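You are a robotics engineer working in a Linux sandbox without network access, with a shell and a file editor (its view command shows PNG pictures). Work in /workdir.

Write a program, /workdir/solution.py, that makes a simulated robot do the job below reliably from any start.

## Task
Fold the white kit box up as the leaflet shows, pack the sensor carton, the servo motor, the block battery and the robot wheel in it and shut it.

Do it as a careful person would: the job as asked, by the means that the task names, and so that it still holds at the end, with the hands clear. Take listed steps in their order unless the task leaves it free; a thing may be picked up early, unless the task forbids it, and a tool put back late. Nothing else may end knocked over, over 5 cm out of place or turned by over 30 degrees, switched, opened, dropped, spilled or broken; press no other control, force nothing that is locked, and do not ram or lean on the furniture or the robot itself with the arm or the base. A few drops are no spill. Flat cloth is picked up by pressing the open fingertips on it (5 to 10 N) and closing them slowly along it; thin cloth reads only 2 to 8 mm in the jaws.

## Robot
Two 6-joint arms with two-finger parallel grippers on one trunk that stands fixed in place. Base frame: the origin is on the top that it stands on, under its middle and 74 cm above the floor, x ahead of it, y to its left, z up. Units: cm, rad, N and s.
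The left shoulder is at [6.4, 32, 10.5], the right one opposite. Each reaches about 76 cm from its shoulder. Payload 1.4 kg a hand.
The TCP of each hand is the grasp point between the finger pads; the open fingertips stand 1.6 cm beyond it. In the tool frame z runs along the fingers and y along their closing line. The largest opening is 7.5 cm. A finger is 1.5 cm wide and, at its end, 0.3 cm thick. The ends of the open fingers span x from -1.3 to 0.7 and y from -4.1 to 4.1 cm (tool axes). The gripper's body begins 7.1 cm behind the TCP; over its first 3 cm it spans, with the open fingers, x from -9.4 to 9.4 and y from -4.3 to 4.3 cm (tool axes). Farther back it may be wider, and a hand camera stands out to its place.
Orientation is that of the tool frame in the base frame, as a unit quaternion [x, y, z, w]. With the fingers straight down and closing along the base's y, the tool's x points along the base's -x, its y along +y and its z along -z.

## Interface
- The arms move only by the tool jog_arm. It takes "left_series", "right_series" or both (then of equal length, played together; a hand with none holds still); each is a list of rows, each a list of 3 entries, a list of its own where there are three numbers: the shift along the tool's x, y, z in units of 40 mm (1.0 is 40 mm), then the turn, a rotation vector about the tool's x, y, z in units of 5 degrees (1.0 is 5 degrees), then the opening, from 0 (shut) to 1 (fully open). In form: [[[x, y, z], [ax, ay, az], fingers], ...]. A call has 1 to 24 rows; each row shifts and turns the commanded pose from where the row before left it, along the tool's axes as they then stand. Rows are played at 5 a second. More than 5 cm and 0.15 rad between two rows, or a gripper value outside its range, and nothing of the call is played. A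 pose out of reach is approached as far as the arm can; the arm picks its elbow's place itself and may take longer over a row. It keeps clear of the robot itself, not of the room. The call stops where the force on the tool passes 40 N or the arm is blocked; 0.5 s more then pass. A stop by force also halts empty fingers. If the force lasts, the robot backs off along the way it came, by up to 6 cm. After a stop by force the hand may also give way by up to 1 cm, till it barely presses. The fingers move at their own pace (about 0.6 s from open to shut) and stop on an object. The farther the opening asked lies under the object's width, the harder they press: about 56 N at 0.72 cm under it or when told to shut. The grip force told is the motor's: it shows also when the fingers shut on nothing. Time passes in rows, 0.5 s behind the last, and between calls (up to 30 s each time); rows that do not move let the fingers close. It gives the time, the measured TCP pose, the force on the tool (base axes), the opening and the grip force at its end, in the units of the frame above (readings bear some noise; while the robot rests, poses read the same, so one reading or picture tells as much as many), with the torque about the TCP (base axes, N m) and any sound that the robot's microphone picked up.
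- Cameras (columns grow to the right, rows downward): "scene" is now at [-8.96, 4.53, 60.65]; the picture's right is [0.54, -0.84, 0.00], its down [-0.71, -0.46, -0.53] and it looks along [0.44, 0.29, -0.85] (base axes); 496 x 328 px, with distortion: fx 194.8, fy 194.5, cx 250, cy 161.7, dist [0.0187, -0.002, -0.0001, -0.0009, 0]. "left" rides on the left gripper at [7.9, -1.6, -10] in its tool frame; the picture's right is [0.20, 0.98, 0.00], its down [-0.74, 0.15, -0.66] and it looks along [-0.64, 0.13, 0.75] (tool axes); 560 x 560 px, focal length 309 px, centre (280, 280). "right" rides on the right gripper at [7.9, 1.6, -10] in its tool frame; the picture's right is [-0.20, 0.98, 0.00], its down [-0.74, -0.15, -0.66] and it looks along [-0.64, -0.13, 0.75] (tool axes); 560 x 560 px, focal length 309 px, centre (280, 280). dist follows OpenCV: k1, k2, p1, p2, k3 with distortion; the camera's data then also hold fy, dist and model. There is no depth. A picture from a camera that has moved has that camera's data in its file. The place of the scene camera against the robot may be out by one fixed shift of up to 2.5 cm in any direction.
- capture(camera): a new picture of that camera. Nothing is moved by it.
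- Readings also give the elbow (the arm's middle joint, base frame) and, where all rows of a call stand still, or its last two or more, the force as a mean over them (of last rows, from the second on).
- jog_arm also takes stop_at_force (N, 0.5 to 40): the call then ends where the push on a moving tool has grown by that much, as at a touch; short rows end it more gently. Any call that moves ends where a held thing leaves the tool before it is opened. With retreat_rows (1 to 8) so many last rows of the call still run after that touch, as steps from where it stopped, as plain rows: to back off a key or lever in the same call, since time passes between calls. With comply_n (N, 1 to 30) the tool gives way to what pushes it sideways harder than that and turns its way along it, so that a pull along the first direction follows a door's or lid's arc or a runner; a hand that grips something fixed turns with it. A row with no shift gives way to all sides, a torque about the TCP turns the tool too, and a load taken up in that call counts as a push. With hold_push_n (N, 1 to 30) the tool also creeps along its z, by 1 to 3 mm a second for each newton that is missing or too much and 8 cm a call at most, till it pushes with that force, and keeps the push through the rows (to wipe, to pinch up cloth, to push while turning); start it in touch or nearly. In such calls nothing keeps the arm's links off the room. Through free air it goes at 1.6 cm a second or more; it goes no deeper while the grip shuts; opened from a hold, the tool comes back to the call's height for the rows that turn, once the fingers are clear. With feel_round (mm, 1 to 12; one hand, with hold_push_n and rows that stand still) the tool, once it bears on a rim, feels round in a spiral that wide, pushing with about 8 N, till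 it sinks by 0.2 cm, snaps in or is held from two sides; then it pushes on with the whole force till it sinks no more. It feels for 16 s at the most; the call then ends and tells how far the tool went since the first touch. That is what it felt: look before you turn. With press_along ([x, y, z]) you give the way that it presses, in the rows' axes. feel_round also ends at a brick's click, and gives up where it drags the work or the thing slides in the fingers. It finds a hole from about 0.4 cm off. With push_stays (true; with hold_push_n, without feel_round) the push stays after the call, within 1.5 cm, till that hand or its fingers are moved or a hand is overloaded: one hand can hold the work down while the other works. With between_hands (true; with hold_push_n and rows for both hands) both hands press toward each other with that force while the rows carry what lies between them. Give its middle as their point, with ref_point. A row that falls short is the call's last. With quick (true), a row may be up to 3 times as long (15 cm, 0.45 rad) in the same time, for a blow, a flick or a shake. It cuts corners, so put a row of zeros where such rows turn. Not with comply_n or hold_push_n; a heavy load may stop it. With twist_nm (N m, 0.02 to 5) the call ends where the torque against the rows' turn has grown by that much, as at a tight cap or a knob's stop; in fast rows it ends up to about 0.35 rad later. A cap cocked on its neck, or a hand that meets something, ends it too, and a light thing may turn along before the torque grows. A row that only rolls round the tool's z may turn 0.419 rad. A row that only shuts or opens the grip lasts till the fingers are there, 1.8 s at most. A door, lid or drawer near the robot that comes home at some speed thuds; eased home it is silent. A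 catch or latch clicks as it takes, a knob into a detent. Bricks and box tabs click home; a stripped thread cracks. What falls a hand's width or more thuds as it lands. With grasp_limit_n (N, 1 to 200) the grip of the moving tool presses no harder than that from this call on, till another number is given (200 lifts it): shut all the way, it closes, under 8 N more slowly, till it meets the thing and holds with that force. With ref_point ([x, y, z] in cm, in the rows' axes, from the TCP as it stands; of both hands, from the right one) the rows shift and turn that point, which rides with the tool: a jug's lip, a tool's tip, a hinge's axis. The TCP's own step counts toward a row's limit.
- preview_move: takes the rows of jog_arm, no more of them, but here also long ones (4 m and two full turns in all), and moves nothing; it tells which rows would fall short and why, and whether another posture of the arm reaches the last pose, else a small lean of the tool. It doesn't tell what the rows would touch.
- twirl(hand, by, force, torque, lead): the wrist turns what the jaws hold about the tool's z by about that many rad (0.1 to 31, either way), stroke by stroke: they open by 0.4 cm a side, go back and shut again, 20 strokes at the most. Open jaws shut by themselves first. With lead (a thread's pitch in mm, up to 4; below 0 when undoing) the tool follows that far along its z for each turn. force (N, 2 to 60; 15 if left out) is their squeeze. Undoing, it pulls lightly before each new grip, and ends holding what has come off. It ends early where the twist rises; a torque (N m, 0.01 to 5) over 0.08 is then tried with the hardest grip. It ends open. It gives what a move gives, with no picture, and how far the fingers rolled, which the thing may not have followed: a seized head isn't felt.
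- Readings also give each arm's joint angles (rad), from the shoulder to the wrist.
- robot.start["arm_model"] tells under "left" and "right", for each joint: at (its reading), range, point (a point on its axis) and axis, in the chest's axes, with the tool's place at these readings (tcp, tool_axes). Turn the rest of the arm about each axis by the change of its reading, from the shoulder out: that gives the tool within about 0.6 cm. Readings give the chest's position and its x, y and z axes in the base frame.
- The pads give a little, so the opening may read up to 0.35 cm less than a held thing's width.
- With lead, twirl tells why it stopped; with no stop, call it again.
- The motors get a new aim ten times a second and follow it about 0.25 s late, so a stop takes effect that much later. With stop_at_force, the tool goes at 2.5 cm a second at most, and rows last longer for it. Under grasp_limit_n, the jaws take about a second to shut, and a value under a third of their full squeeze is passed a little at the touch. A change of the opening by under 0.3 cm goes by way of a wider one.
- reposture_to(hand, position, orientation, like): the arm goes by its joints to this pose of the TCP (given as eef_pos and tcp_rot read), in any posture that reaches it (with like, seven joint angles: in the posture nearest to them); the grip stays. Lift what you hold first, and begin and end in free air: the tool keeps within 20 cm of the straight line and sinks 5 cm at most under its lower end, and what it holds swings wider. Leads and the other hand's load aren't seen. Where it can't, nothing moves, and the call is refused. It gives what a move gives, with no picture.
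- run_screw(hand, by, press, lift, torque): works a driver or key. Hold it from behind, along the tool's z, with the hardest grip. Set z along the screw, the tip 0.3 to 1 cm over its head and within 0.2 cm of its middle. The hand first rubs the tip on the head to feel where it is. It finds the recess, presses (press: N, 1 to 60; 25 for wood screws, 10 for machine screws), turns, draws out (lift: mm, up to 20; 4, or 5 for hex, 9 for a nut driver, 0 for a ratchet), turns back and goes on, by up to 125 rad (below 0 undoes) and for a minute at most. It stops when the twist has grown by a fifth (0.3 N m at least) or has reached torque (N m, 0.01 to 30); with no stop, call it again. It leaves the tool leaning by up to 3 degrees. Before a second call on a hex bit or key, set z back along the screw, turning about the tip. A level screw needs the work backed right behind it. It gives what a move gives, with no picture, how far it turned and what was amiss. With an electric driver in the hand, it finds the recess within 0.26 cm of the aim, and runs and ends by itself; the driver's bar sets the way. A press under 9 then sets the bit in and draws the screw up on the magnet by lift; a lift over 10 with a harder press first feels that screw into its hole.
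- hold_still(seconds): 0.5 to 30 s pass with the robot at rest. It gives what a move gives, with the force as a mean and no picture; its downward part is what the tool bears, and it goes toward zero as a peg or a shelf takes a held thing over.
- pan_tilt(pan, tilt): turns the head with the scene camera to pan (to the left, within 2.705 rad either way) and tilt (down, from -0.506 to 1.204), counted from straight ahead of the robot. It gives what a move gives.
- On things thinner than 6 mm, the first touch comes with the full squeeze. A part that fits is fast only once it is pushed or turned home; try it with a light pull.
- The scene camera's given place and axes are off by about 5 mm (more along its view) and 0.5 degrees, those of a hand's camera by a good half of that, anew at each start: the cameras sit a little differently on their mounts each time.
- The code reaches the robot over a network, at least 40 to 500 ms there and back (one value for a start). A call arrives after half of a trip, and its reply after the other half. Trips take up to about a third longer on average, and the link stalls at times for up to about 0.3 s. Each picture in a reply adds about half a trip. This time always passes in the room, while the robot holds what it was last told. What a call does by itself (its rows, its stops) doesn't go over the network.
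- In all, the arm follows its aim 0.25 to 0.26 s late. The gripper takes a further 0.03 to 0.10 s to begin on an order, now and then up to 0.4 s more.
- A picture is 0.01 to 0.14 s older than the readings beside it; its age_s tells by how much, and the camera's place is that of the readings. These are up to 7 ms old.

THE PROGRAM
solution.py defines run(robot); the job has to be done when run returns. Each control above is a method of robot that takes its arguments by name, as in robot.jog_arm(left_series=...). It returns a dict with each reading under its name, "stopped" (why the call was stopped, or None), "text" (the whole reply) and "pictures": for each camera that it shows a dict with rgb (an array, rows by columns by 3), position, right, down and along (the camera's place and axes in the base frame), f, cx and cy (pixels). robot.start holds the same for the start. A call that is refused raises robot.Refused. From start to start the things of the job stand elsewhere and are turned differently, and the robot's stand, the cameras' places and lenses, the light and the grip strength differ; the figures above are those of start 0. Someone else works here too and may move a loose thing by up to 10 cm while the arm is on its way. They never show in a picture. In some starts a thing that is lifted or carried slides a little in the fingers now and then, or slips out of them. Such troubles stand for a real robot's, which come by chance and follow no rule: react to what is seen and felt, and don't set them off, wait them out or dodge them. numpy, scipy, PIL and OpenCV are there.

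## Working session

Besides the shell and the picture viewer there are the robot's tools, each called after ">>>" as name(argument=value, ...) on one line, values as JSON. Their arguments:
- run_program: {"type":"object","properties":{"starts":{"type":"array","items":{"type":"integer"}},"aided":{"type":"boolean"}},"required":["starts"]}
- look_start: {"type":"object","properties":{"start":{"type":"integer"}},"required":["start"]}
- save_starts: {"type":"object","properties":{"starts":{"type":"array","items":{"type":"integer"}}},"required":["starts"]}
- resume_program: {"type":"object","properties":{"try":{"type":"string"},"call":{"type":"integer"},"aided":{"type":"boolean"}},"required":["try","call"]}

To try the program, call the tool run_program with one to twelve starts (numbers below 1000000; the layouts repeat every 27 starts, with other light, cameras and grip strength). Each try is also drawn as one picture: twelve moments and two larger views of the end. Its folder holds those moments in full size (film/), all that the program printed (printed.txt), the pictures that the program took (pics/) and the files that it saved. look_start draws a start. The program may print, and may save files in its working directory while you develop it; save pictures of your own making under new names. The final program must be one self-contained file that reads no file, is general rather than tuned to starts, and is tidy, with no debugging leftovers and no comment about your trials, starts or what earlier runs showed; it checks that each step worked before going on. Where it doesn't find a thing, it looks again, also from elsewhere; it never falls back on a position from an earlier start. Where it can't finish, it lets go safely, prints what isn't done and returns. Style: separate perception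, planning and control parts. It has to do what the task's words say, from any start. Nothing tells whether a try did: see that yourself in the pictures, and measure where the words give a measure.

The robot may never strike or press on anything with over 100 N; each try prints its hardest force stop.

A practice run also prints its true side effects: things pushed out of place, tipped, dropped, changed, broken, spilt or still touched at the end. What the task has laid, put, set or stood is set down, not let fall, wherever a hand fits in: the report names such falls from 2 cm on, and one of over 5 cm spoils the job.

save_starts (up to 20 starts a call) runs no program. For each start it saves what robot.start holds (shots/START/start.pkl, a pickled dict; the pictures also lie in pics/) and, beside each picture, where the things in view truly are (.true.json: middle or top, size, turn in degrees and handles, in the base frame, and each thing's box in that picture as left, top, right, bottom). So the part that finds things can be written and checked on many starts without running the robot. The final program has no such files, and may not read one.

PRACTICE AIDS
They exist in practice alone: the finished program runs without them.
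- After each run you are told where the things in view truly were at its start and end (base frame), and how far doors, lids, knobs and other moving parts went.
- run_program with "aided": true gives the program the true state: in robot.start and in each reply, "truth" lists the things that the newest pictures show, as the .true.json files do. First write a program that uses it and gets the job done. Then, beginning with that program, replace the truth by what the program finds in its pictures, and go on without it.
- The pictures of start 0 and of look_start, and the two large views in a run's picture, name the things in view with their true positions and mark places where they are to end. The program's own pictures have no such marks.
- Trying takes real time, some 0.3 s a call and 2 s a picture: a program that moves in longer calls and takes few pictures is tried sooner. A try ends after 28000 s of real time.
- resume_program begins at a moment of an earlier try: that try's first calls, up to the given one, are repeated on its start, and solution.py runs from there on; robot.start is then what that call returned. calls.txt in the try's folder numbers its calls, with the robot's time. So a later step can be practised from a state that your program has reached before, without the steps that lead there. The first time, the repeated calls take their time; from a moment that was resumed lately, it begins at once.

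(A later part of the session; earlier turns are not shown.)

```bash
cd /workdir; python3 - <<'E'
import sys; sys.path.insert(0,'tools')
from ed import *
p='src/c_zplanner.py'
sub(p,"""    def __init__(self, estimate, room):
        self.room, self.now, self.poses""","""    def __init__(self, estimate, room, shunned=()):
        self.room, self.now, self.poses""")
sub(p,"""        self.free &= reach > 0.8
""","""        self.free &= reach > 0.8
        for pose in shunned:
            self.free &= self.apart(self.poses, pose) > 5
            toll += 30 * (self.apart(self.poses, pose) < 2.3)
""")
p='src/e_job.py'
sub(p,"""        else:
            self.planner.lenience += 0.35
""","""        else:
            self.planner.lenience += 0.35
            self.shunned += [self.estimate.x[36:] + self.estimate.heading @ pose for pose in way[[0, -1]]]
""")
s=open(p).read().replace("Moves(self.estimate, self.room)","Moves(self.estimate, self.room, self.shunned)"); open(p,'w').write(s)
sub(p,"self.task, self.choice, self.undone = None, None, {}","self.task, self.choice, self.undone, self.shunned = None, None, {}, []")
sub(p,"self.planner.lenience, last = 0.0, (kinds, name)","self.planner.lenience, self.shunned, last = 0.0, [], (kinds, name)")
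E
timeout 500 python3 tools/dry.py 2 6 3 9; tools/o.sh 054 149 1000 1200| head -30
```

```text
Not done: fold the box up, pack the parts, shut the lid (the side is out of reach).
L9/6 cpu 15 moves 6: EdgeL:si1[0.3] Overb:si1[1.4] move:si-1 
   >[ 12 -16 70.01] 0.0[0.4] 
   !!the hands do not reach it move:si-1 
   >[ 14 -12 130.01] 0.3[0.0][0.2] 
   !!the hands do not reach it move:si-1 
   >[ 14 -16 160.01] 0.7 
   !!the hands do not reach it move:si-1 
   >[ 18 -16 140.01] 1.0 
   !!the hands do not reach it move:si-1 
   >None 2.1 move:si-1 
   >None 2.8
Not done: shut the lid (the lid does not stay folded).
L3/6 cpu 87 moves 15: EdgeL:si1[0.5] move:si1 
   >None 0.7 EdgeL:si-1[-0.0] move:si1 
   >None 0.7 move:si1 
   >None 1.4 move:si1 
   >None 2.1 move:si1 
   >None 2.8 move:si1 
   >None 3.5 Overb:si-1[-0.1] move:si1 
   >[ 24 -20 320.02] 3.5[0.4] Overb:si1[2.2] move:inwa 
   >[ 20 -12 350.03] 0.0[0.3] EdgeL:inwa[0.6] EarFo:frea1[1.6] EarFo:frea-1[1.9] move:baea1 
   >[ 30 -10 190.01] 0.0[-0.0] EarFo:baea1[2.3] EarFo:baea-1[1.8] move:frwa 
   >[ 28 -20 110.01] 0.0[0.9] Front:frwa[1.7] EdgeL:wi1[0.9] EdgeL:fl[1.5] move:wi1 
   >[ 26 -30 260.02] 0.0[1.1] Overb:wi1[1.4] EdgeL:wi-1[1.5] Overb:wi-1[1.4] Overb:fl[2.4] move:bawa 
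   >[ 22 -10 90.01] 0.0[0.0][1.5] LidLi:bawa[2.1] move:bawa 
   >[ 26 -26 280.02] 0.0[-0.0][1.5] LidSw:bawa[2.0] pack:seca[1.0] pack:semo[0.4] pack:blba 
   >[ 28 -10 20.] 0.0[1.5][1.3] pack:blba[1.5] pack:rowh[1.0] move:li 
   >[ 26 -12 210.02] 0.0[-0.1] LidSh:li[1.6] LidSh:li[1.6] LidSh:li[1.6] LidSh:li[1.5] LidSh:li[1.5] LidSh:li[1.5] LidSh:li[1.5]
```

```bash
cd /workdir; python3 - <<'E'
import sys; sys.path.insert(0,'tools')
from ed import *
sub('tools/dry.py',"    def hand_view(s,h)","    def tuck_flap(s,*a): Job.tuck_flap(s,*a); return True\n    def hand_view(s,h)")
E
cat > /tmp/t26.py <<'E'
import sys; sys.path.insert(0,'/workdir/tools')
from dry import *
class D(Dry):
    def slide(s,way):
        print('at',s.estimate.x[36:]*[1,1,57.3],'way',[(s.estimate.x[36:]+s.estimate.heading@p).dot(np.diag([1,1,57.3])).round().astype(int).tolist() for p in way])
        try: Dry.slide(s,way)
        except Changed:
            why(s,Slide(s.angles,np.zeros((1,3))),2); why(s,Slide(s.angles,way[:1]),2); raise Failed('x')
d=D(9,6); d.carry_out(); print(ROOMS[9]['edges'])
E
python3 /tmp/t26.py; timeout 300 python3 tools/dry.py 1 1 9 & timeout 300 python3 tools/dry.py 1 2 9; wait
```

```text
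at [ 14.47 -12.95  10.87] way [[13, -14, 14], [13, -16, 20], [13, -17, 30], [14, -18, 40], [14, -18, 50], [13, -17, 60], [12, -16, 70]]
at [ 13.33 -17.33  60.  ] way [[12, -16, 70]]
1.7 right (('side', 1), 1, 15) [(2.0, 0), (5.5, 1), (1.7, 0), (3.0, 0)] 8 [ 1.4  -0.02  2.08  1.33  1.48  0.34]
0.7 right (('side', 1), 1, 30) [(0.7, 0), (2.8, 1), (2.3, 0), (3.0, 0)] 8 [1.35 0.23 1.96 1.46 1.42 0.26]
-1.4 right (('side', 1), 1, 30) [(0.6, 7), (2.8, 1), (-1.4, 7), (3.0, 0)] 8 [1.49 0.24 1.94 1.47 1.44 0.23]
-1.5 right (('side', 1), 1, -15) [(4.2, 0), (6.4, 0), (-1.5, 5), (3.0, 0)] 8 [ 1.6  -0.53  2.35  1.09  1.71  0.54]
Not done: fold the box up, pack the parts, shut the lid (x).
[[ 0.71 -0.71 43.5 ]
 [-0.71  0.71 34.5 ]
 [ 0.71  0.71 63.5 ]
 [-0.71 -0.71 57.5 ]]
Not done: fold the box up, pack the parts, shut the lid (the side is out of reach).
L9/1 cpu 13 moves 7: move:si1 
   >None 0.6 EdgeL:si1[-0.6] Overb:si1[1.8] move:si-1 
   >[ 12 -16 70.01] 0.0[-0.2] 
   !!the hands do not reach it move:si-1 
   >[ 14 -12 130.01] 0.3[0.3][0.2] 
   !!the hands do not reach it move:si-1 
   >[ 14 -16 160.01] 0.7 
   !!the hands do not reach it move:si-1 
   >[ 18 -16 140.01] 1.0 
   !!the hands do not reach it move:si-1 
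   >None 2.1 move:si-1 
   >None 2.8
Not done: fold the box up, pack the parts, shut the lid (the wing is out of reach).
L9/2 cpu 67 moves 19: EdgeL:si1[0.4] Overb:si1[1.4] move:si-1 
   >[ 12 -16 70.01] 0.0[0.4] 
   !!the hands do not reach it move:si-1 
   >[ 12 -14 160.01] 0.3[0.8][0.2] 
   !!the hands do not reach it move:si-1 
   >[ 18 -16 140.01] 0.7 
   !!the hands do not reach it move:si-1 
   >[ 14 -12 130.01] 1.0 
   !!the hands do not reach it move:si-1 
   >None 2.1 move:si-1 
   >[ 14 -6 320.02] 2.1[0.1][1.4] EdgeL:si-1[-0.7] move:si-1 
   >[ 14 -16 60.] 0.0[0.8] Overb:si-1[1.9] move:inwa 
   >[ 22 -12 150.01] 0.0[0.3] move:inwa 
   >None 0.2 EdgeL:inwa[-0.1] EarFo:baea1[1.9] move:frea1 
   >[ 18 -10 320.02] 0.0[0.1] EarFo:frea1[1.2] EarFo:frea-1[1.3] move:baea-1 
   >[ 12 -12 90.01] 0.0[0.6] EarFo:baea-1[1.0] move:frwa 
   >[ 18 -12 340.03] 0.3[1.1][1.5] Front:frwa[0.9] move:wi1 
   >[ 18 -14 300.02] 0.0[1.5] EdgeL:wi1[0.9] Overb:wi1[1.8] move:wi-1 
   >None 0.7 move:wi-1 
   >None 1.4 move:wi-1 
   >None 2.1 move:wi-1 
   >None 2.8 move:wi-1 
   >None 3.5 move:wi-1 
   >None 4.2
```

```bash
cd /workdir; python3 - <<'E'
import sys; sys.path.insert(0,'tools')
from ed import *
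p='src/e_job.py'
sub(p,'''        """Makes sure, just before a hand goes to the card, that the box and these hinges are as planned."""
        pose, angle = self.estimate.x[36:].copy(), sum(self.angles[name] for name in hinges)
        if self.look(hand) is False:
            raise''','''        """Makes sure, just before a hand goes to the card, that the box and these hinges are as planned.

        Where a survey has found the box in place after such a doubt, the view from here is not trusted again.
        """
        pose, angle = self.estimate.x[36:].copy(), sum(self.angles[name] for name in hinges)
        if self.look(hand) is False and not any(arm == hand and Moves.apart(pose, doubted) < 1 for arm, doubted in self.doubted):
            self.doubted.append((hand, pose))
            raise''')
sub(p,"self.task, self.choice, self.undone, self.shunned = None, None, {}, []","self.task, self.choice, self.undone, self.shunned, self.doubted = None, None, {}, [], []")
sub(p,"""        self.undone = {}
        self.estimate.box_may_have_moved(0.3, 0.01)""","""        self.undone, self.doubted = {}, []
        self.estimate.box_may_have_moved(0.3, 0.01)""")
E
sed -i 's/A="box=(22,-14,180)"; B="box=(20,14,-9)"; C="box=(20,-16,-161)"; D="box=(19,7,-22)"/A="box=(24,-18,180)"; B="box=(28,14,-30)"; C="box=(28,-20,-140)"; D="box=(22,7,-22)"/' /tmp/t14.sh; bash /tmp/t14.sh; cat exp/all.py
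```

```text
(24, -18, 180), L 50 2 16 None	(left, (1, 2, 28, 15)) [5.6 2.1 2.4] w2.31 [90, 20, 130] | [6.3 2.  2.4] w0.85 [91, 54, 125] 16s [ 0. -0.] 
(24, -18, 180), L 50 2 16, strong: 1.3 0.4	(left, (1, 2, 28, 15)) [5.2 2.3 2.1] w2.30 [90, 11, 140] | [5.9 2.2 2. ] w0.90 [91, 50, 128] 13s [-0.4  0. ] 
(28, 14, -30), L 50 2 16, strong: 1.3 None	(right, (-1, 0, 28, 0)) [ 5.4 -0.2  2.4] w2.31 [90, 13, 136] | [ 6.1 -0.2  2.3] w0.86 [91, 50, 129] 16s [0. 0.] 
(28, -20, -140), L 50 2 16, strong: 1.2 0.5	(left, (-1, -2, 28, 0)) [ 4.8 -2.3  2.3] w2.26 [90, 10, 140] | [ 5.5 -2.3  2.2] w0.90 [91, 49, 129] 17s [-0.5 -0. ] 
(28, -20, -140), L 50 2 16, strong: 0.7 -0.4	(left, (-1, -2, 28, 0)) [ 5.9 -2.   2.4] w2.29 [90, 32, 123] | [ 6.5 -2.   2.6] w0.85 [91, 54, 125] 11s [ 0.4 -0. ] 
(28, 14, -30), L 50 2 16, strong: 0.85 -0.5	(right, (-1, 0, 28, 0)) [ 6.2 -0.4  0.8] w2.33 [90, 17, 138] | [ 6.9 -0.3  1.4] w0.76 [91, 50, 130] 12s [0.6 0. ] 
(28, 14, -30), L 50 2 16, strong: 1.4 -0.4	(right, (-1, 0, 28, 0)) [ 5.7 -0.1  2.5] w2.34 [90, 19, 132] | [ 6.4 -0.   2.7] w0.81 [90, 55, 125] 16s [0.4 0. ] 
(24, -18, 180), L 50 2 16, strong: 1.15 0.6	(left, (1, 3.5, 28, 15)) [5.  3.5 2.8] w2.26 [90, 9, 137] | [5.6 3.5 2.8] w1.04 [91, 43, 130] 20s [-0.6  0. ] 
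(22, 7, -22), L 50 2 16, strong: 1.5 None	(right, (1, 2, 28, 0)) [5.6 2.2 2.5] w2.32 [90, 12, 135] | [6.3 2.2 2.4] w0.83 [91, 51, 128] 15s [0. 0.] 
--- seed: 10, box: (22, 7, -22), L 50 2 16, strong: 1 0.3	(right, (1, 2, 28, 0)) [5.7 2.1 1.9] w2.30 [90, 13, 139] | [6.5 2.1 1.8] w0.85 [91, 54, 126] 11s [-0.3  0. ] 
(22, 7, -22), L 50 5 61 None	(right, (1, 2, 40, 0)) [5.7 1.9 1.9] w2.33 [90, 22, 131] | [6.4 1.9 1.9] w0.82 [91, 50, 129] 14s [0. 0.] 
(28, -20, -140), L 48 6 75, strong: 1.3 None	(left, (-1, -2, 40, 0)) [ 5.7 -2.   1.8] w2.28 [90, 15, 138] | [ 6.4 -2.   1.7] w0.84 [91, 52, 127] 16s [-0. -0.] 
(24, -18, 180), L 45 30 75 None	(left, (1, 2, 40, 0)) [5.9 2.1 1.4] w2.24 [89, 40, 118] | [6.6 2.1 1.5] w0.84 [91, 51, 128] 18s [0. 0.] 
(24, -18, 180), L 50 10 35 None	(left, (1, 3.5, 28, 15)) [5.5 3.3 2.8] w2.26 [90, 22, 127] | [6.1 3.3 2.8] w0.84 [91, 53, 126] 19s [0. 0.] 
(22, 7, -22), L 40 45 78 None	(right, (1, 2, 40, 0)) [5.7 2.  1.5] w2.23 [88, 53, 106] | [6.3 2.  1.5] w0.86 [90, 57, 123] 18s [-0.  0.] 
(22, 7, -22), L 52 6 75 0.4	(right, (1, 2, 40, 0)) [5.  2.2 2.1] w2.26 [90, 16, 138] | [5.7 2.2 2. ] w0.85 [91, 53, 126] 16s [-0.3  0. ] 
(24, -18, 180), L 50 28 26 None	(left, (1, 3.5, 28, 15)) [5.7 3.4 2.6] w2.26 [89, 42, 110] | [6.3 3.3 2.7] w0.85 [91, 55, 125] 19s [0. 0.] 
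(24, -18, 180), L 50 9 50 -0.3	(left, (1, 2, 40, 0)) [5.  1.5 2.8] w3.77 [84, 0, 125] | [5.  1.5 2.5] w3.44 [87, 1, 132] 25s [-0.   0.2] 
def main(d):
    import sys, traceback; sys.stdout=open('out.txt','w',1); n=[0]
    def shut_lid(task):
        n[0]+=1; print('CALL', len(d.robot.log)-1); d.mark('shut%d' % n[0])
        if n[0]>3: raise Failed('enough')
        Job.shut_lid(d, task)
    d.shut_lid=shut_lid
    try: d.carry_out()
    except Exception as e: print('STOP',repr(e)[:150],[(f.name,f.lineno) for f in traceback.extract_tb(e.__traceback__)][-5:])
    d.note('end'); d.robot.states['room']=(d.room.table_edges,d.room.walls,{k:v.faces for k,v in d.room.solids.items()},d.tray)
```

```bash
cd /workdir; timeout 300 python3 tools/dry.py 2 3 22 0; ./mk.sh exp/all.py; cp -r src old/src_055
```

```text
L0/3 cpu 43 moves 4: EdgeL:si1[1.0] Overb:si1[1.5] EdgeL:si-1[1.5] Overb:si-1[2.4] move:inwa 
   >[ 22 0 350.03] 0.0[1.1] EdgeL:inwa[0.8] EarFo:frea1[2.2] EarFo:frea-1[2.1] move:baea1 
   >[ 26 -10 120.01] 0.0[1.5] EarFo:baea1[2.2] EarFo:baea-1[1.2] Front:frwa[1.2] EdgeL:wi1[1.1] EdgeL:fl[1.5] move:wi1 
   >[ 14 -16 230.02] 0.0[1.5] Overb:wi1[2.4] EdgeL:wi-1[1.5] Overb:wi-1[2.4] Overb:fl[2.6] move:bawa 
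   >[26 2 80.01] 0.0[1.0][1.5] LidLi:bawa[1.6] LidSw:bawa[1.7] pack:seca[1.1] pack:semo[0.4] pack:blba[1.5] pack:rowh[1.2] LidSh:li[1.8]
L22/3 cpu 65 moves 8: EdgeL:si1[0.9] EdgeL:si-1[1.4] Overb:si-1[2.2] move:si1 
   >[ 22 -14 180.01] 0.0[0.2] Overb:si1[2.5] move:inwa 
   >[ 26 -30 310.02] 0.0[1.2] move:inwa 
   >[ 30 -34 260.02] 0.0[1.5] EdgeL:inwa[0.6] EarFo:frea1[2.0] EarFo:frea-1[2.1] move:baea1 
   >[ 30 -22 100.01] 0.0[1.5] EarFo:baea1[2.2] EarFo:baea-1[1.9] move:frwa 
   >[ 28 -22 140.01] 0.4[1.5] Front:frwa[0.8] EdgeL:wi1[1.2] move:wi1 
   >[ 12 -14 160.01] 0.0[1.5] Overb:wi1[2.3] EdgeL:wi-1[1.5] Overb:wi-1[2.4] EdgeL:fl[1.4] Overb:fl[2.4] move:bawa 
   >[ 28 -14 70.01] 0.0[1.3] LidLi:bawa[1.3] LidSw:bawa[1.1] pack:seca[0.8] pack:semo[0.4] pack:blba[1.1] pack:rowh[1.3] move:li 
   >[ 24 -18 230.02] 0.0[0.3][1.5] LidSh:li[1.6]
```

>>> run_program(starts=[177,182,186,188,174,176,179,181,184,185,163,175], aided=true)

```text
start 177: the program ran to its end; ended at 1244 s after 716 calls; force stops 1, the hardest at 40 N; side effects: none; picture: runs/055_start177/film.png
truly, at the start (base frame, cm): white kit box middle [26.4, 17.6, 0.2], turned -161.0 degrees; sensor carton middle [21.6, 59.2, 1.3], turned -169.0 degrees; white kit box inside top [26.4, 17.5, 0.3], turned -161.0 degrees; servo motor middle [20.5, 67.9, 1.4], turned -178.0 degrees; block battery middle [29.3, 69.0, 1.3], turned -167.0 degrees; robot wheel middle [30.3, 60.4, 1.3], turned -173.0 degrees; white kit box left front ear middle [33.2, 29.9, 0.2], turned to -0.0 degrees (shut 90.0, open 0.0); white kit box left side middle [36.3, 21.1, 0.2], turned to -0.0 degrees (shut 90.0, open 0.0); white kit box left back ear middle [39.3, 12.7, 0.2], turned to 0.0 degrees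 (shut 90.0, open 0.0); white kit box front wall middle [23.4, 26.2, 0.2], turned to -0.0 degrees (shut 90.0, open 0.0); white kit box wall top middle [22.5, 28.7, 0.2], turned to -0.0 degrees (shut 90.0, open 0.0); white kit box inner wall middle [21.6, 31.2, 0.2], turned to -0.0 degrees (shut 90.0, open 0.0); white kit box back wall middle [29.4, 9.1, 0.2], turned to -0.0 degrees (shut 90.0, open 0.0); white kit box lid flap middle [34.9, -6.5, 0.2], turned to 0.0 degrees (shut 90.0, open 0.0); white kit box left lid wing middle [41.2, 4.0, 0.2], turned to 0.0 degrees (shut 90.0, open 0.0); white kit box right front ear middle [13.4, 22.9, 0.2], turned to -0.0 degrees (shut 90.0, open 0.0)
truly, at the end (base frame, cm): white kit box middle [26.8, 12.1, 0.2], turned 150.0 degrees; sensor carton middle [30.6, 12.4, 1.2], turned -32.0 degrees; white kit box inside top [26.7, 11.9, 0.3], turned 150.0 degrees; servo motor middle [28.2, 8.5, 1.3], turned -31.0 degrees; block battery middle [25.2, 16.6, 1.2], turned -28.0 degrees; robot wheel middle [22.5, 11.8, 1.2], turned 109.0 degrees; white kit box wall top middle [30.0, 17.6, 4.9], turned to 82.7 degrees (shut 90.0, open 0.0); white kit box front wall middle [30.2, 17.8, 2.5], turned to 89.4 degrees (shut 90.0, open 0.0); white kit box inner wall middle [29.8, 17.2, 2.6], turned to 96.3 degrees (shut 90.0, open 0.0); white kit box lid middle [26.5, 11.5, 4.6], turned to 94.8 degrees (shut 90.0, open 0.0); white kit box right side middle [19.8, 16.2, 2.5], turned to 89.8 degrees (shut 90.0, open 0.0); white kit box right lid wing middle [20.2, 15.3, 2.9], turned to 101.9 degrees (shut 90.0, open 0.0); white kit box left side middle [33.9, 8.0, 2.5], turned to 89.8 degrees (shut 90.0, open 0.0); white kit box right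 back ear middle [18.9, 9.3, 2.5], turned to 89.4 degrees (shut 90.0, open 0.0); white kit box back wall middle [23.4, 6.2, 2.5], turned to 87.5 degrees (shut 90.0, open 0.0); white kit box left back ear middle [28.4, 3.8, 2.5], turned to 89.4 degrees (shut 90.0, open 0.0)
truly, parts that move: white kit box left front ear turns from 90 (shut) to 0 (open) degrees: -0 at the start, -3.3 to 172 on the way, 90.8 at the end; white kit box left side turns from 90 (shut) to 0 (open) degrees: -0 at the start, -0 to 136.1 on the way, 89.8 at the end; white kit box left back ear turns from 90 (shut) to 0 (open) degrees: 0 at the start, -3.3 to 172 on the way, 89.4 at the end; white kit box front wall turns from 90 (shut) to 0 (open) degrees: -0 at the start, -0.2 to 92 on the way, 89.4 at the end; white kit box wall top turns from 90 (shut) to 0 (open) degrees: -0 at the start, -0.1 to 85.8 on the way, 82.7 at the end; white kit box inner wall turns from 90 (shut) to 0 (open) degrees: -0 at the start, -0.1 to 124.2 on the way, 96.3 at the end; white kit box back wall turns from 90 (shut) to 0 (open) degrees: -0 at the start, -0.6 to 90.6 on the way, 87.5 at the end; white kit box lid flap turns from 90 (shut) to 0 (open) degrees: 0 at the start, 0 to 112.1 on the way, 84.8 at the end

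start 182: the program ran to its end; ended at 1419 s after 707 calls; force stops 1, the hardest at 40 N; side effects: none; picture: runs/055_start182/film.png
truly, at the start (base frame, cm): white kit box middle [27.1, 13.8, 0.2], turned 90.0 degrees; sensor carton middle [15.9, 43.0, 1.3], turned -154.0 degrees; white kit box inside top [26.9, 13.8, 0.3], turned 90.0 degrees; servo motor middle [12.6, 51.1, 1.4], turned -163.0 degrees; block battery middle [20.7, 54.5, 1.3], turned -152.0 degrees; robot wheel middle [24.0, 46.5, 1.3], turned -158.0 degrees; kit tray middle [18.3, 48.7, 0.6], turned -158.0 degrees; white kit box left front ear middle [36.3, 3.2, 0.2], turned to -0.0 degrees (shut 90.0, open 0.0); white kit box left side middle [27.0, 3.3, 0.2], turned to -0.0 degrees (shut 90.0, open 0.0); white kit box left back ear middle [18.1, 3.3, 0.2], turned to 0.0 degrees (shut 90.0, open 0.0); white kit box right lid wing middle [9.3, 23.3, 0.2], turned to 0.0 degrees (shut 90.0, open 0.0); white kit box inner wall middle [41.4, 13.7, 0.2], turned to -0.0 degrees (shut 90.0, open 0.0); white kit box wall top middle [38.8, 13.7, 0.2], turned to -0.0 degrees (shut 90.0, open 0.0)
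truly, at the end (base frame, cm): white kit box middle [25.8, -1.7, 0.2], turned 10.0 degrees; white kit box inside top [25.8, -1.5, 0.3], turned 10.0 degrees; white kit box wall top middle [26.9, -7.9, 4.9], turned to 85.2 degrees (shut 90.0, open 0.0); kit tray middle [18.4, 48.6, 0.6], turned -158.0 degrees; white kit box front wall middle [27.0, -8.3, 2.5], turned to 89.4 degrees (shut 90.0, open 0.0); white kit box inner wall middle [26.8, -7.6, 2.6], turned to 93.9 degrees (shut 90.0, open 0.0); white kit box left front ear middle [21.8, -8.8, 2.5], turned to 89.6 degrees (shut 90.0, open 0.0); white kit box back wall middle [24.6, 5.0, 2.5], turned to 87.6 degrees (shut 90.0, open 0.0); white kit box lid middle [25.7, -1.0, 4.5], turned to 95.2 degrees (shut 90.0, open 0.0); white kit box right side middle [33.8, -0.2, 2.5], turned to 91.0 degrees (shut 90.0, open 0.0); white kit box left back ear middle [19.2, 3.6, 2.5], turned to 89.4 degrees (shut 90.0, open 0.0); white kit box left side middle [17.8, -3.1, 2.5], turned to 89.8 degrees (shut 90.0, open 0.0); white kit box left lid wing middle [18.5, -2.5, 2.8], turned to 102.1 degrees (shut 90.0, open 0.0)
truly, parts that move: white kit box left front ear turns from 90 (shut) to 0 (open) degrees: -0 at the start, -0.4 to 172 on the way, 89.6 at the end; white kit box left side turns from 90 (shut) to 0 (open) degrees: -0 at the start, -0 to 133.3 on the way, 89.8 at the end; white kit box left back ear turns from 90 (shut) to 0 (open) degrees: 0 at the start, -0.1 to 172 on the way, 89.4 at the end; white kit box right lid wing turns from 90 (shut) to 0 (open) degrees: 0 at the start, 0 to 172 on the way, 101.7 at the end; white kit box inner wall turns from 90 (shut) to 0 (open) degrees: -0 at the start,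 -0.1 to 132.5 on the way, 93.9 at the end; white kit box wall top turns from 90 (shut) to 0 (open) degrees: -0 at the start, -0.1 to 88.5 on the way, 85.2 at the end; white kit box front wall turns from 90 (shut) to 0 (open) degrees: -0 at the start, -0.1 to 95.9 on the way, 89.4 at the end; white kit box back wall turns from 90 (shut) to 0 (open) degrees: -0 at the start, -1.3 to 90.5 on the way, 87.6 at the end

start 186: the program ran to its end; ended at 1250 s after 698 calls; force stops 0; side effects: none; picture: runs/055_start186/film.png
truly, at the start (base frame, cm): white kit box middle [27.3, -19.3, 0.2], turned 116.0 degrees; sensor carton middle [28.9, 24.5, 1.3], turned 13.0 degrees; white kit box inside top [27.2, -19.4, 0.3], turned 116.0 degrees; servo motor middle [30.3, 15.9, 1.4], turned 4.0 degrees; block battery middle [21.6, 14.5, 1.3], turned 15.0 degrees; robot wheel middle [20.2, 23.0, 1.3], turned 9.0 degrees; white kit box left front ear middle [40.2, -24.7, 0.2], turned to -0.0 degrees (shut 90.0, open 0.0); white kit box left side middle [31.9, -28.8, 0.2], turned to 0.0 degrees (shut 90.0, open 0.0); white kit box front wall middle [35.4, -15.4, 0.2], turned to -0.0 degrees (shut 90.0, open 0.0); white kit box wall top middle [37.8, -14.2, 0.2], turned to -0.0 degrees (shut 90.0, open 0.0); white kit box left back ear middle [23.8, -32.6, 0.2], turned to 0.0 degrees (shut 90.0, open 0.0); white kit box inner wall middle [40.2, -13.0, 0.2], turned to -0.0 degrees (shut 90.0, open 0.0); kit tray middle [25.2, 19.5, 0.6], turned 9.0 degrees; white kit box back wall middle [19.2, -23.2, 0.2], turned to -0.0 degrees (shut 90.0, open 0.0); white kit box left lid wing middle [15.4, -35.6, 0.2], turned to 0.0 degrees (shut 90.0, open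 0.0); white kit box right front ear middle [31.0, -5.8, 0.2], turned to -0.0 degrees (shut 90.0, open 0.0)
truly, at the end (base frame, cm): white kit box middle [25.4, -7.2, 0.2], turned -41.0 degrees; white kit box inside top [25.5, -7.1, 0.3], turned -41.0 degrees; kit tray middle [25.2, 19.5, 0.6], turned 9.0 degrees; white kit box right side middle [31.6, -12.5, 2.5], turned to 89.7 degrees (shut 90.0, open 0.0); white kit box wall top middle [21.2, -12.0, 4.9], turned to 84.4 degrees (shut 90.0, open 0.0); white kit box front wall middle [21.0, -12.3, 2.5], turned to 89.4 degrees (shut 90.0, open 0.0); white kit box lid flap middle [21.8, -11.4, 2.8], turned to 86.3 degrees (shut 90.0, open 0.0); white kit box inner wall middle [21.5, -11.7, 2.6], turned to 94.6 degrees (shut 90.0, open 0.0); white kit box lid middle [25.8, -6.7, 4.8], turned to 93.4 degrees (shut 90.0, open 0.0); white kit box left front ear middle [17.3, -8.6, 2.5], turned to 89.6 degrees (shut 90.0, open 0.0); white kit box back wall middle [29.8, -2.1, 2.5], turned to 87.4 degrees (shut 90.0, open 0.0); white kit box left lid wing middle [20.1, -2.1, 3.0], turned to 101.5 degrees (shut 90.0, open 0.0); white kit box left side middle [19.2, -1.9, 2.5], turned to 89.7 degrees (shut 90.0, open 0.0)
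truly, parts that move: white kit box left front ear turns from 90 (shut) to 0 (open) degrees: -0 at the start, -3.8 to 172 on the way, 89.6 at the end; white kit box left side turns from 90 (shut) to 0 (open) degrees: 0 at the start, 0 to 136.3 on the way, 89.7 at the end; white kit box front wall turns from 90 (shut) to 0 (open) degrees: -0 at the start, -0.2 to 92.4 on the way, 89.4 at the end; white kit box wall top turns from 90 (shut) to 0 (open) degrees: -0 at the start, -0.1 to 87.2 on the way, 84.4 at the end; white kit box left back ear turns from 90 (shut) to 0 (open) degrees: 0 at the start, -3.8 to 172 on the way, 89.4 at the end; white kit box inner wall turns from 90 (shut) to 0 (open) degrees: -0 at the start, -0 to 124.7 on the way, 94.6 at the end; white kit box back wall turns from 90 (shut) to 0 (open) degrees: -0 at the start, -1 to 90.6 on the way, 87.4 at the end; white kit box left lid wing turns from 90 (shut) to 0 (open) degrees: 0 at the start, 0 to 172 on the way, 101.5 at the end

start 188: the program ran to its end; ended at 1364 s after 650 calls; force stops 0; side effects: none; picture: runs/055_start188/film.png
truly, at the start (base frame, cm): white kit box middle [23.8, 19.9, 0.2], turned 96.0 degrees; sensor carton middle [24.3, 53.1, 1.3], turned -73.0 degrees; white kit box inside top [23.7, 19.9, 0.3], turned 96.0 degrees; servo motor middle [15.8, 51.1, 1.4], turned -82.0 degrees; block battery middle [13.7, 59.7, 1.3], turned -71.0 degrees; robot wheel middle [22.1, 61.6, 1.3], turned -77.0 degrees; white kit box right front ear middle [31.9, 31.4, 0.2], turned to -0.0 degrees (shut 90.0, open 0.0); white kit box inner wall middle [38.1, 21.5, 0.2], turned to 0.0 degrees (shut 90.0, open 0.0); white kit box wall top middle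 [35.5, 21.2, 0.2], turned to -0.0 degrees (shut 90.0, open 0.0); white kit box front wall middle [32.8, 20.9, 0.2], turned to -0.0 degrees (shut 90.0, open 0.0); white kit box right side middle [22.7, 30.4, 0.2], turned to -0.0 degrees (shut 90.0, open 0.0); white kit box left front ear middle [34.2, 10.5, 0.2], turned to -0.0 degrees (shut 90.0, open 0.0); white kit box left side middle [25.0, 9.5, 0.2], turned to -0.0 degrees (shut 90.0, open 0.0); white kit box right back ear middle [13.8, 29.3, 0.2], turned to 0.0 degrees (shut 90.0, open 0.0); white kit box back wall middle [14.9, 18.9, 0.2], turned to -0.0 degrees (shut 90.0, open 0.0); white kit box left back ear middle [16.1, 8.5, 0.2], turned to 0.0 degrees (shut 90.0, open 0.0)
truly, at the end (base frame, cm): white kit box inside top [27.5, -11.9, 0.3], turned 30.0 degrees; white kit box wall top middle [30.8, -17.5, 4.9], turned to 81.9 degrees (shut 90.0, open 0.0); white kit box front wall middle [31.0, -17.8, 2.5], turned to 89.4 degrees (shut 90.0, open 0.0); white kit box inner wall middle [30.6, -17.2, 2.6], turned to 97.2 degrees (shut 90.0, open 0.0); white kit box right front ear middle [35.3, -14.8, 2.5], turned to 89.6 degrees (shut 90.0, open 0.0); white kit box lid middle [27.3, -11.4, 4.5], turned to 95.5 degrees (shut 90.0, open 0.0); white kit box left side middle [20.6, -16.1, 2.5], turned to 89.8 degrees (shut 90.0, open 0.0); white kit box right lid wing middle [33.7, -7.9, 2.8], turned to 101.4 degrees (shut 90.0, open 0.0); white kit box right side middle [34.7, -7.9, 2.5], turned to 89.8 degrees (shut 90.0, open 0.0); white kit box back wall middle [24.2, -6.2, 2.5], turned to 87.6 degrees (shut 90.0, open 0.0); white kit box right back ear middle [29.2, -3.7, 2.5], turned to 89.4 degrees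 (shut 90.0, open 0.0); kit tray middle [19.0, 56.3, 0.6], turned -77.0 degrees
truly, parts that move: white kit box right front ear turns from 90 (shut) to 0 (open) degrees: -0 at the start, -4.1 to 172 on the way, 89.6 at the end; white kit box inner wall turns from 90 (shut) to 0 (open) degrees: 0 at the start, 0 to 123.6 on the way, 97.2 at the end; white kit box wall top turns from 90 (shut) to 0 (open) degrees: -0 at the start, -0.1 to 84.6 on the way, 81.9 at the end; white kit box front wall turns from 90 (shut) to 0 (open) degrees: -0 at the start, -0.2 to 93.1 on the way, 89.4 at the end; white kit box right side turns from 90 (shut) to 0 (open) degrees: -0 at the start, -0 to 136.5 on the way, 89.8 at the end; white kit box left front ear turns from 90 (shut) to 0 (open) degrees: -0 at the start, -0.2 to 172 on the way, 90.1 at the end; white kit box left side turns from 90 (shut) to 0 (open) degrees: -0 at the start, -0 to 132.9 on the way, 89.8 at the end; white kit box right back ear turns from 90 (shut) to 0 (open) degrees: 0 at the start, -4.1 to 172 on the way, 89.4 at the end

start 174: the program ran to its end; ended at 1583 s after 715 calls; force stops 0; side effects: none; picture: runs/055_start174/film.png
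truly, at the start (base frame, cm): white kit box middle [25.2, -14.5, 0.2], turned 77.0 degrees; sensor carton middle [27.2, 21.4, 1.3], turned 3.0 degrees; white kit box inside top [25.0, -14.5, 0.3], turned 77.0 degrees; servo motor middle [27.0, 12.6, 1.4], turned -6.0 degrees; block battery middle [18.2, 12.7, 1.3], turned 5.0 degrees; robot wheel middle [18.4, 21.3, 1.3], turned -1.0 degrees; white kit box left front ear middle [31.8, -26.8, 0.2], turned to -0.0 degrees (shut 90.0, open 0.0); white kit box inner wall middle [39.2, -17.7, 0.2], turned to -0.0 degrees (shut 90.0, open 0.0); white kit box wall top middle [36.6, -17.1, 0.2], turned to -0.0 degrees (shut 90.0, open 0.0); white kit box front wall middle [34.0, -16.5, 0.2], turned to -0.0 degrees (shut 90.0, open 0.0); white kit box left side middle [22.8, -24.7, 0.2], turned to -0.0 degrees (shut 90.0, open 0.0); kit tray middle [22.7, 17.0, 0.6], turned -1.0 degrees; white kit box right front ear middle [36.5, -6.3, 0.2], turned to -0.0 degrees (shut 90.0, open 0.0); white kit box left back ear middle [14.1, -22.7, 0.2], turned to 0.0 degrees (shut 90.0, open 0.0); white kit box right side middle [27.5, -4.3, 0.2], turned to -0.0 degrees (shut 90.0, open 0.0); white kit box back wall middle [16.4, -12.5, 0.2], turned to -0.0 degrees (shut 90.0, open 0.0)
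truly, at the end (base frame, cm): white kit box middle [24.0, -4.8, 0.2], turned -143.0 degrees; sensor carton middle [25.1, -1.2, 1.2], turned 37.0 degrees; white kit box inside top [24.1, -5.0, 0.3], turned -143.0 degrees; servo motor middle [27.9, -5.2, 1.3], turned 35.0 degrees; block battery middle [19.3, -4.5, 1.2], turned 35.0 degrees; robot wheel middle [22.7, -8.5, 1.2], turned 37.0 degrees; kit tray middle [22.7, 17.1, 0.6], turned -1.0 degrees; white kit box right back ear middle [23.5, -13.2, 2.5], turned to 89.4 degrees (shut 90.0, open 0.0); white kit box back wall middle [28.1, -10.2, 2.5], turned to 87.4 degrees (shut 90.0, open 0.0); white kit box left back ear middle [32.2, -6.5, 2.5], turned to 89.4 degrees (shut 90.0, open 0.0); white kit box lid middle [24.4, -5.4, 4.7], turned to 93.7 degrees (shut 90.0, open 0.0); white kit box right lid wing middle [18.5, -9.7, 3.0], turned to 102.3 degrees (shut 90.0, open 0.0); white kit box right side middle [17.5, -9.8, 2.5], turned to 89.7 degrees (shut 90.0, open 0.0); white kit box left front ear middle [24.3, 3.4, 2.5], turned to 89.6 degrees (shut 90.0, open 0.0); white kit box left lid wing middle [30.1, -0.7, 3.0], turned to 101.8 degrees (shut 90.0, open 0.0); white kit box left side middle [30.5, 0.1, 2.5], turned to 89.7 degrees (shut 90.0, open 0.0)
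truly, parts that move: white kit box left front ear turns from 90 (shut) to 0 (open) degrees: -0 at the start, -2.2 to 169 on the way, 89.6 at the end; white kit box inner wall turns from 90 (shut) to 0 (open) degrees: -0 at the start, -0 to 126.8 on the way, 98.6 at the end; white kit box wall top turns from 90 (shut) to 0 (open) degrees: -0 at the start, -0 to 82.1 on the way, 80.4 at the end; white kit box front wall turns from 90 (shut) to 0 (open) degrees: -0 at the start, -0.2 to 92.7 on the way, 89.5 at the end; white kit box left side turns from 90 (shut) to 0 (open) degrees: -0 at the start, -0 to 135.4 on the way, 89.7 at the end; white kit box right front ear turns from 90 (shut) to 0 (open) degrees: -0 at the start, -1.4 to 172 on the way, 90.1 at the end; white kit box left back ear turns from 90 (shut) to 0 (open) degrees: 0 at the start, -2.2 to 172 on the way, 89.4 at the end; white kit box right side turns from 90 (shut) to 0 (open) degrees: -0 at the start, -0 to 135 on the way, 89.7 at the end

start 176: the program ran to its end; ended at 1452 s after 761 calls; force stops 0; side effects: none; picture: runs/055_start176/film.png
truly, at the start (base frame, cm): white kit box middle [25.7, 22.7, 0.2], turned 93.0 degrees; sensor carton middle [16.5, 48.5, 1.3], turned -87.0 degrees; white kit box inside top [25.5, 22.7, 0.3], turned 93.0 degrees; servo motor middle [7.8, 48.7, 1.4], turned -96.0 degrees; block battery middle [7.9, 57.5, 1.3], turned -85.0 degrees; robot wheel middle [16.5, 57.3, 1.3], turned -91.0 degrees; white kit box inner wall middle [40.0, 23.5, 0.2], turned to -0.0 degrees (shut 90.0, open 0.0); white kit box wall top middle [37.4, 23.3, 0.2], turned to -0.0 degrees (shut 90.0, open 0.0); white kit box right front ear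 middle [34.3, 33.7, 0.2], turned to -0.0 degrees (shut 90.0, open 0.0); white kit box front wall middle [34.7, 23.2, 0.2], turned to -0.0 degrees (shut 90.0, open 0.0); white kit box right side middle [25.1, 33.2, 0.2], turned to -0.0 degrees (shut 90.0, open 0.0); white kit box left front ear middle [35.5, 12.7, 0.2], turned to -0.0 degrees (shut 90.0, open 0.0); white kit box left side middle [26.3, 12.2, 0.2], turned to -0.0 degrees (shut 90.0, open 0.0); white kit box right back ear middle [16.1, 32.6, 0.2], turned to 0.0 degrees (shut 90.0, open 0.0); white kit box back wall middle [16.7, 22.2, 0.2], turned to -0.0 degrees (shut 90.0, open 0.0); white kit box left back ear middle [17.3, 11.7, 0.2], turned to 0.0 degrees (shut 90.0, open 0.0)
truly, at the end (base frame, cm): white kit box middle [21.6, 2.8, 0.2], turned -130.0 degrees; sensor carton middle [22.1, 6.6, 1.2], turned 50.0 degrees; white kit box inside top [21.8, 2.7, 0.3], turned -130.0 degrees; servo motor middle [26.3, 3.2, 1.3], turned 49.0 degrees; block battery middle [17.9, 0.7, 1.2], turned -130.0 degrees; robot wheel middle [21.8, -1.4, 1.2], turned -101.0 degrees; white kit box left side middle [26.9, 9.1, 2.5], turned to 89.7 degrees (shut 90.0, open 0.0); white kit box left lid wing middle [26.7, 8.1, 2.9], turned to 102.0 degrees (shut 90.0, open 0.0); white kit box left front ear middle [20.1, 10.9, 2.5], turned to 89.6 degrees (shut 90.0, open 0.0); white kit box right back ear middle [23.0, -5.5, 2.5], turned to 89.4 degrees (shut 90.0, open 0.0); white kit box left back ear middle [30.0, 3.0, 2.5], turned to 89.4 degrees (shut 90.0, open 0.0); white kit box wall top middle [16.8, 6.9, 4.9], turned to 82.2 degrees (shut 90.0, open 0.0); white kit box inner wall middle [17.1, 6.6, 2.6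], turned to 96.9 degrees (shut 90.0, open 0.0); white kit box front wall middle [16.5, 7.1, 2.5], turned to 89.4 degrees (shut 90.0, open 0.0); white kit box lid middle [22.2, 2.4, 4.6], turned to 94.7 degrees (shut 90.0, open 0.0); white kit box lid flap middle [17.4, 6.3, 2.5], turned to 84.9 degrees (shut 90.0, open 0.0)
truly, parts that move: white kit box inner wall turns from 90 (shut) to 0 (open) degrees: -0 at the start, -0.1 to 132.8 on the way, 96.9 at the end; white kit box wall top turns from 90 (shut) to 0 (open) degrees: -0 at the start, -0.3 to 85.5 on the way, 82.2 at the end; white kit box right front ear turns from 90 (shut) to 0 (open) degrees: -0 at the start, -2.8 to 172 on the way, 89.6 at the end; white kit box front wall turns from 90 (shut) to 0 (open) degrees: -0 at the start, -0.1 to 93.1 on the way, 89.4 at the end; white kit box right side turns from 90 (shut) to 0 (open) degrees: -0 at the start, -0 to 135.8 on the way, 89.9 at the end; white kit box left front ear turns from 90 (shut) to 0 (open) degrees: -0 at the start, -5 to 172 on the way, 89.6 at the end; white kit box left side turns from 90 (shut) to 0 (open) degrees: -0 at the start, -0 to 136.9 on the way, 89.7 at the end; white kit box right back ear turns from 90 (shut) to 0 (open) degrees: 0 at the start, -2.8 to 172 on the way, 89.4 at the end

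start 179: the program ran to its end; ended at 1286 s after 746 calls; force stops 0; side effects: none; picture: runs/055_start179/film.png
truly, at the start (base frame, cm): white kit box middle [17.2, -13.4, 0.2], turned 12.0 degrees; sensor carton middle [25.5, -46.1, 1.3], turned 30.0 degrees; white kit box inside top [17.2, -13.2, 0.3], turned 12.0 degrees; servo motor middle [29.3, -53.9, 1.4], turned 21.0 degrees; block battery middle [21.3, -57.8, 1.3], turned 32.0 degrees; robot wheel middle [17.6, -50.0, 1.3], turned 26.0 degrees; white kit box right front ear middle [29.4, -20.1, 0.2], turned to -0.0 degrees (shut 90.0, open 0.0); white kit box inner wall middle [20.3, -27.4, 0.2], turned to 0.0 degrees (shut 90.0, open 0.0); white kit box wall top middle [19.7, -24.8, 0.2], turned to -0.0 degrees (shut 90.0, open 0.0); kit box leaflet middle [54.7, -8.4, 13.3], turned -71.0 degrees; white kit box front wall middle [19.1, -22.2, 0.2], turned to -0.0 degrees (shut 90.0, open 0.0); white kit box right side middle [27.5, -11.1, 0.2], turned to -0.0 degrees (shut 90.0, open 0.0); white kit box right lid wing middle [22.6, 6.1, 0.2], turned to 0.0 degrees (shut 90.0, open 0.0); kit tray middle [23.4, -51.9, 0.6], turned 26.0 degrees; white kit box right back ear middle [25.5, -2.4, 0.2], turned to 0.0 degrees (shut 90.0, open 0.0); white kit box left front ear middle [8.9, -24.6, 0.2], turned to -0.0 degrees (shut 90.0, open 0.0)
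truly, at the end (base frame, cm): white kit box middle [25.4, -12.6, 0.2], turned -5.0 degrees; white kit box wall top middle [24.9, -18.9, 4.9], turned to 85.0 degrees (shut 90.0, open 0.0); white kit box front wall middle [24.9, -19.2, 2.5], turned to 89.4 degrees (shut 90.0, open 0.0); white kit box inner wall middle [24.9, -18.5, 2.6], turned to 94.1 degrees (shut 90.0, open 0.0); white kit box right side middle [33.6, -13.2, 2.5], turned to 89.8 degrees (shut 90.0, open 0.0); white kit box lid middle [25.5, -11.9, 4.6], turned to 95.0 degrees (shut 90.0, open 0.0); kit tray middle [23.3, -51.8, 0.6], turned 26.0 degrees; white kit box left lid wing middle [18.2, -11.5, 2.8], turned to 102.1 degrees (shut 90.0, open 0.0); white kit box left side middle [17.3, -11.9, 2.5], turned to 90.4 degrees (shut 90.0, open 0.0); kit box leaflet middle [54.9, -8.2, 13.3], turned -70.0 degrees; white kit box back wall middle [26.0, -5.8, 2.5], turned to 87.5 degrees (shut 90.0, open 0.0); white kit box left back ear middle [20.5, -5.8, 2.5], turned to 89.4 degrees (shut 90.0, open 0.0)
truly, parts that move: white kit box right front ear turns from 90 (shut) to 0 (open) degrees: -0 at the start, -2.1 to 172 on the way, 89.6 at the end; white kit box inner wall turns from 90 (shut) to 0 (open) degrees: 0 at the start, 0 to 122.7 on the way, 94.1 at the end; white kit box wall top turns from 90 (shut) to 0 (open) degrees: -0 at the start, -0 to 87.8 on the way, 85 at the end; white kit box front wall turns from 90 (shut) to 0 (open) degrees: -0 at the start, -0.2 to 92.3 on the way, 89.4 at the end; white kit box right side turns from 90 (shut) to 0 (open) degrees: -0 at the start, -0 to 135.4 on the way, 89.8 at the end; white kit box right lid wing turns from 90 (shut) to 0 (open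) degrees: 0 at the start, 0 to 172 on the way, 101.7 at the end; white kit box right back ear turns from 90 (shut) to 0 (open) degrees: 0 at the start, -2.1 to 172 on the way, 89.4 at the end; white kit box left front ear turns from 90 (shut) to 0 (open) degrees: -0 at the start, -4.9 to 172 on the way, 89.6 at the end

start 181: the program ran to its end; ended at 1675 s after 861 calls; force stops 0; side effects: none; picture: runs/055_start181/film.png
truly, at the start (base frame, cm): white kit box middle [17.7, -11.5, 0.2], turned 37.0 degrees; sensor carton middle [13.3, -63.9, 1.3], turned -172.0 degrees; white kit box inside top [17.5, -11.4, 0.3], turned 37.0 degrees; servo motor middle [12.6, -55.1, 1.4], turned 179.0 degrees; block battery middle [21.4, -54.4, 1.3], turned -170.0 degrees; robot wheel middle [22.0, -63.0, 1.3], turned -176.0 degrees; white kit box inner wall middle [26.3, -22.9, 0.2], turned to 0.0 degrees (shut 90.0, open 0.0); white kit box wall top middle [24.7, -20.8, 0.2], turned to -0.0 degrees (shut 90.0, open 0.0); white kit box right front ear middle [31.6, -12.5, 0.2], turned to -0.0 degrees (shut 90.0, open 0.0); white kit box front wall middle [23.1, -18.7, 0.2], turned to -0.0 degrees (shut 90.0, open 0.0); kit box leaflet middle [56.0, -12.5, 13.3], turned -107.0 degrees; white kit box left front ear middle [14.9, -25.2, 0.2], turned to -0.0 degrees (shut 90.0, open 0.0); white kit box right side middle [26.0, -5.1, 0.2], turned to -0.0 degrees (shut 90.0, open 0.0); white kit box left side middle [9.3, -17.8, 0.2], turned to -0.0 degrees (shut 90.0, open 0.0); white kit box right lid wing middle [14.4, 8.4, 0.2], turned to 0.0 degrees (shut 90.0, open 0.0); white kit box right back ear middle [20.6, 2.0, 0.2], turned to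 0.0 degrees (shut 90.0, open 0.0)
truly, at the end (base frame, cm): white kit box middle [23.8, -2.2, 0.2], turned -49.0 degrees; white kit box inside top [23.9, -2.0, 0.3], turned -49.0 degrees; white kit box right side middle [29.1, -8.3, 2.5], turned to 89.8 degrees (shut 90.0, open 0.0); kit box leaflet middle [56.0, -12.5, 13.3], turned -107.0 degrees; white kit box left back ear middle [25.0, 6.2, 2.5], turned to 89.4 degrees (shut 90.0, open 0.0); white kit box wall top middle [19.0, -6.3, 4.8], turned to 91.8 degrees (shut 90.0, open 0.0); white kit box back wall middle [28.9, 2.3, 2.5], turned to 87.5 degrees (shut 90.0, open 0.0); white kit box front wall middle [18.7, -6.5, 2.5], turned to 89.4 degrees (shut 90.0, open 0.0); white kit box inner wall middle [19.3, -6.1, 2.5], turned to 87.4 degrees (shut 90.0, open 0.0); white kit box lid flap middle [19.6, -5.8, 2.6], turned to 85.6 degrees (shut 90.0, open 0.0); white kit box lid middle [24.3, -1.7, 4.7], turned to 94.0 degrees (shut 90.0, open 0.0); white kit box left lid wing middle [19.3, 3.7, 3.0], turned to 101.6 degrees (shut 90.0, open 0.0); white kit box left side middle [18.5, 4.0, 2.5], turned to 89.8 degrees (shut 90.0, open 0.0); kit tray middle [17.1, -59.3, 0.6], turned -175.0 degrees
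truly, parts that move: white kit box inner wall turns from 90 (shut) to 0 (open) degrees: 0 at the start, -0.8 to 123.1 on the way, 87.4 at the end; white kit box wall top turns from 90 (shut) to 0 (open) degrees: -0 at the start, -0 to 95.1 on the way, 91.8 at the end; white kit box right front ear turns from 90 (shut) to 0 (open) degrees: -0 at the start, -0.1 to 172 on the way, 89.6 at the end; white kit box front wall turns from 90 (shut) to 0 (open) degrees: -0 at the start, -0.2 to 92.1 on the way, 89.4 at the end; white kit box left front ear turns from 90 (shut) to 0 (open) degrees: -0 at the start, -1.9 to 172 on the way, 89.6 at the end; white kit box right side turns from 90 (shut) to 0 (open) degrees: -0 at the start, -0 to 134 on the way, 89.8 at the end; white kit box left side turns from 90 (shut) to 0 (open) degrees: -0 at the start, -0 to 135.3 on the way, 89.8 at the end; white kit box right lid wing turns from 90 (shut) to 0 (open) degrees: 0 at the start, 0 to 172 on the way, 101.9 at the end

start 184: the program ran to its end; ended at 767 s after 421 calls; force stops 0; side effects: none; picture: runs/055_start184/film.png
truly, at the start (base frame, cm): white kit box middle [23.5, -18.4, 0.2], turned 90.0 degrees; sensor carton middle [18.6, 12.7, 1.3], turned 94.0 degrees; white kit box inside top [23.3, -18.4, 0.3], turned 90.0 degrees; servo motor middle [27.4, 12.8, 1.4], turned 85.0 degrees; block battery middle [27.4, 4.0, 1.3], turned 96.0 degrees; robot wheel middle [18.8, 3.9, 1.3], turned 90.0 degrees; white kit box left front ear middle [32.7, -28.9, 0.2], turned to -0.0 degrees (shut 90.0, open 0.0); white kit box inner wall middle [37.8, -18.4, 0.2], turned to 0.0 degrees (shut 90.0, open 0.0); white kit box wall top middle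 [35.2, -18.4, 0.2], turned to -0.0 degrees (shut 90.0, open 0.0); white kit box front wall middle [32.5, -18.4, 0.2], turned to -0.0 degrees (shut 90.0, open 0.0); white kit box left side middle [23.5, -28.9, 0.2], turned to -0.0 degrees (shut 90.0, open 0.0); white kit box right front ear middle [32.7, -7.9, 0.2], turned to -0.0 degrees (shut 90.0, open 0.0); white kit box left back ear middle [14.5, -28.9, 0.2], turned to 0.0 degrees (shut 90.0, open 0.0); kit tray middle [23.0, 8.4, 0.6], turned 90.0 degrees; white kit box right side middle [23.5, -7.9, 0.2], turned to -0.0 degrees (shut 90.0, open 0.0); white kit box back wall middle [14.4, -18.4, 0.2], turned to -0.0 degrees (shut 90.0, open 0.0)
truly, at the end (base frame, cm): sensor carton middle [18.6, 12.7, 1.3], turned 94.0 degrees; servo motor middle [27.4, 12.8, 1.4], turned 85.0 degrees; block battery middle [27.4, 4.0, 1.3], turned 96.0 degrees; robot wheel middle [18.8, 3.9, 1.3], turned 90.0 degrees; kit tray middle [23.0, 8.4, 0.6], turned 90.0 degrees
truly, parts that move: white kit box left front ear turns from 90 (shut) to 0 (open) degrees: -0 at the start, -1.9 to 172 on the way, 89.6 at the end; white kit box inner wall turns from 90 (shut) to 0 (open) degrees: 0 at the start, -0.1 to 124.8 on the way, 100.8 at the end; white kit box wall top turns from 90 (shut) to 0 (open) degrees: -0 at the start, -0 to 80 on the way, 78.2 at the end; white kit box front wall turns from 90 (shut) to 0 (open) degrees: -0 at the start, -0.2 to 92.5 on the way, 89.5 at the end; white kit box left side turns from 90 (shut) to 0 (open) degrees: -0 at the start, -0 to 135.3 on the way, 88.8 at the end; white kit box right front ear turns from 90 (shut) to 0 (open) degrees: -0 at the start, -1.2 to 170.8 on the way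, 89.6 at the end; white kit box left back ear turns from 90 (shut) to 0 (open) degrees: 0 at the start, -1.9 to 172 on the way, 88.6 at the end; white kit box right side turns from 90 (shut) to 0 (open) degrees: -0 at the start, -0 to 134.9 on the way, 88.8 at the end

start 185: the program ran to its end; ended at 1487 s after 781 calls; force stops 0; side effects: none; picture: runs/055_start185/film.png
truly, at the start (base frame, cm): white kit box middle [23.5, -15.9, 0.2], turned 100.0 degrees; sensor carton middle [23.0, 11.5, 1.3], turned -153.0 degrees; white kit box inside top [23.3, -15.9, 0.3], turned 100.0 degrees; servo motor middle [19.6, 19.5, 1.4], turned -162.0 degrees; block battery middle [27.7, 23.0, 1.3], turned -151.0 degrees; robot wheel middle [31.0, 15.1, 1.3], turned -157.0 degrees; white kit box left front ear middle [34.3, -24.7, 0.2], turned to -0.0 degrees (shut 90.0, open 0.0); white kit box left side middle [25.2, -26.3, 0.2], turned to -0.0 degrees (shut 90.0, open 0.0); white kit box inner wall middle [37.6, -13.5, 0.2], turned to 0.0 degrees (shut 90.0, open 0.0); white kit box wall top middle [35.0, -14.0, 0.2], turned to -0.0 degrees (shut 90.0, open 0.0); white kit box front wall middle [32.4, -14.4, 0.2], turned to -0.0 degrees (shut 90.0, open 0.0); kit tray middle [25.3, 17.2, 0.6], turned -157.0 degrees; white kit box left back ear middle [16.4, -27.8, 0.2], turned to 0.0 degrees (shut 90.0, open 0.0); white kit box right front ear middle [30.8, -4.0, 0.2], turned to -0.0 degrees (shut 90.0, open 0.0); white kit box back wall middle [14.6, -17.4, 0.2], turned to -0.0 degrees (shut 90.0, open 0.0); white kit box right side middle [21.7, -5.5, 0.2], turned to -0.0 degrees (shut 90.0, open 0.0)
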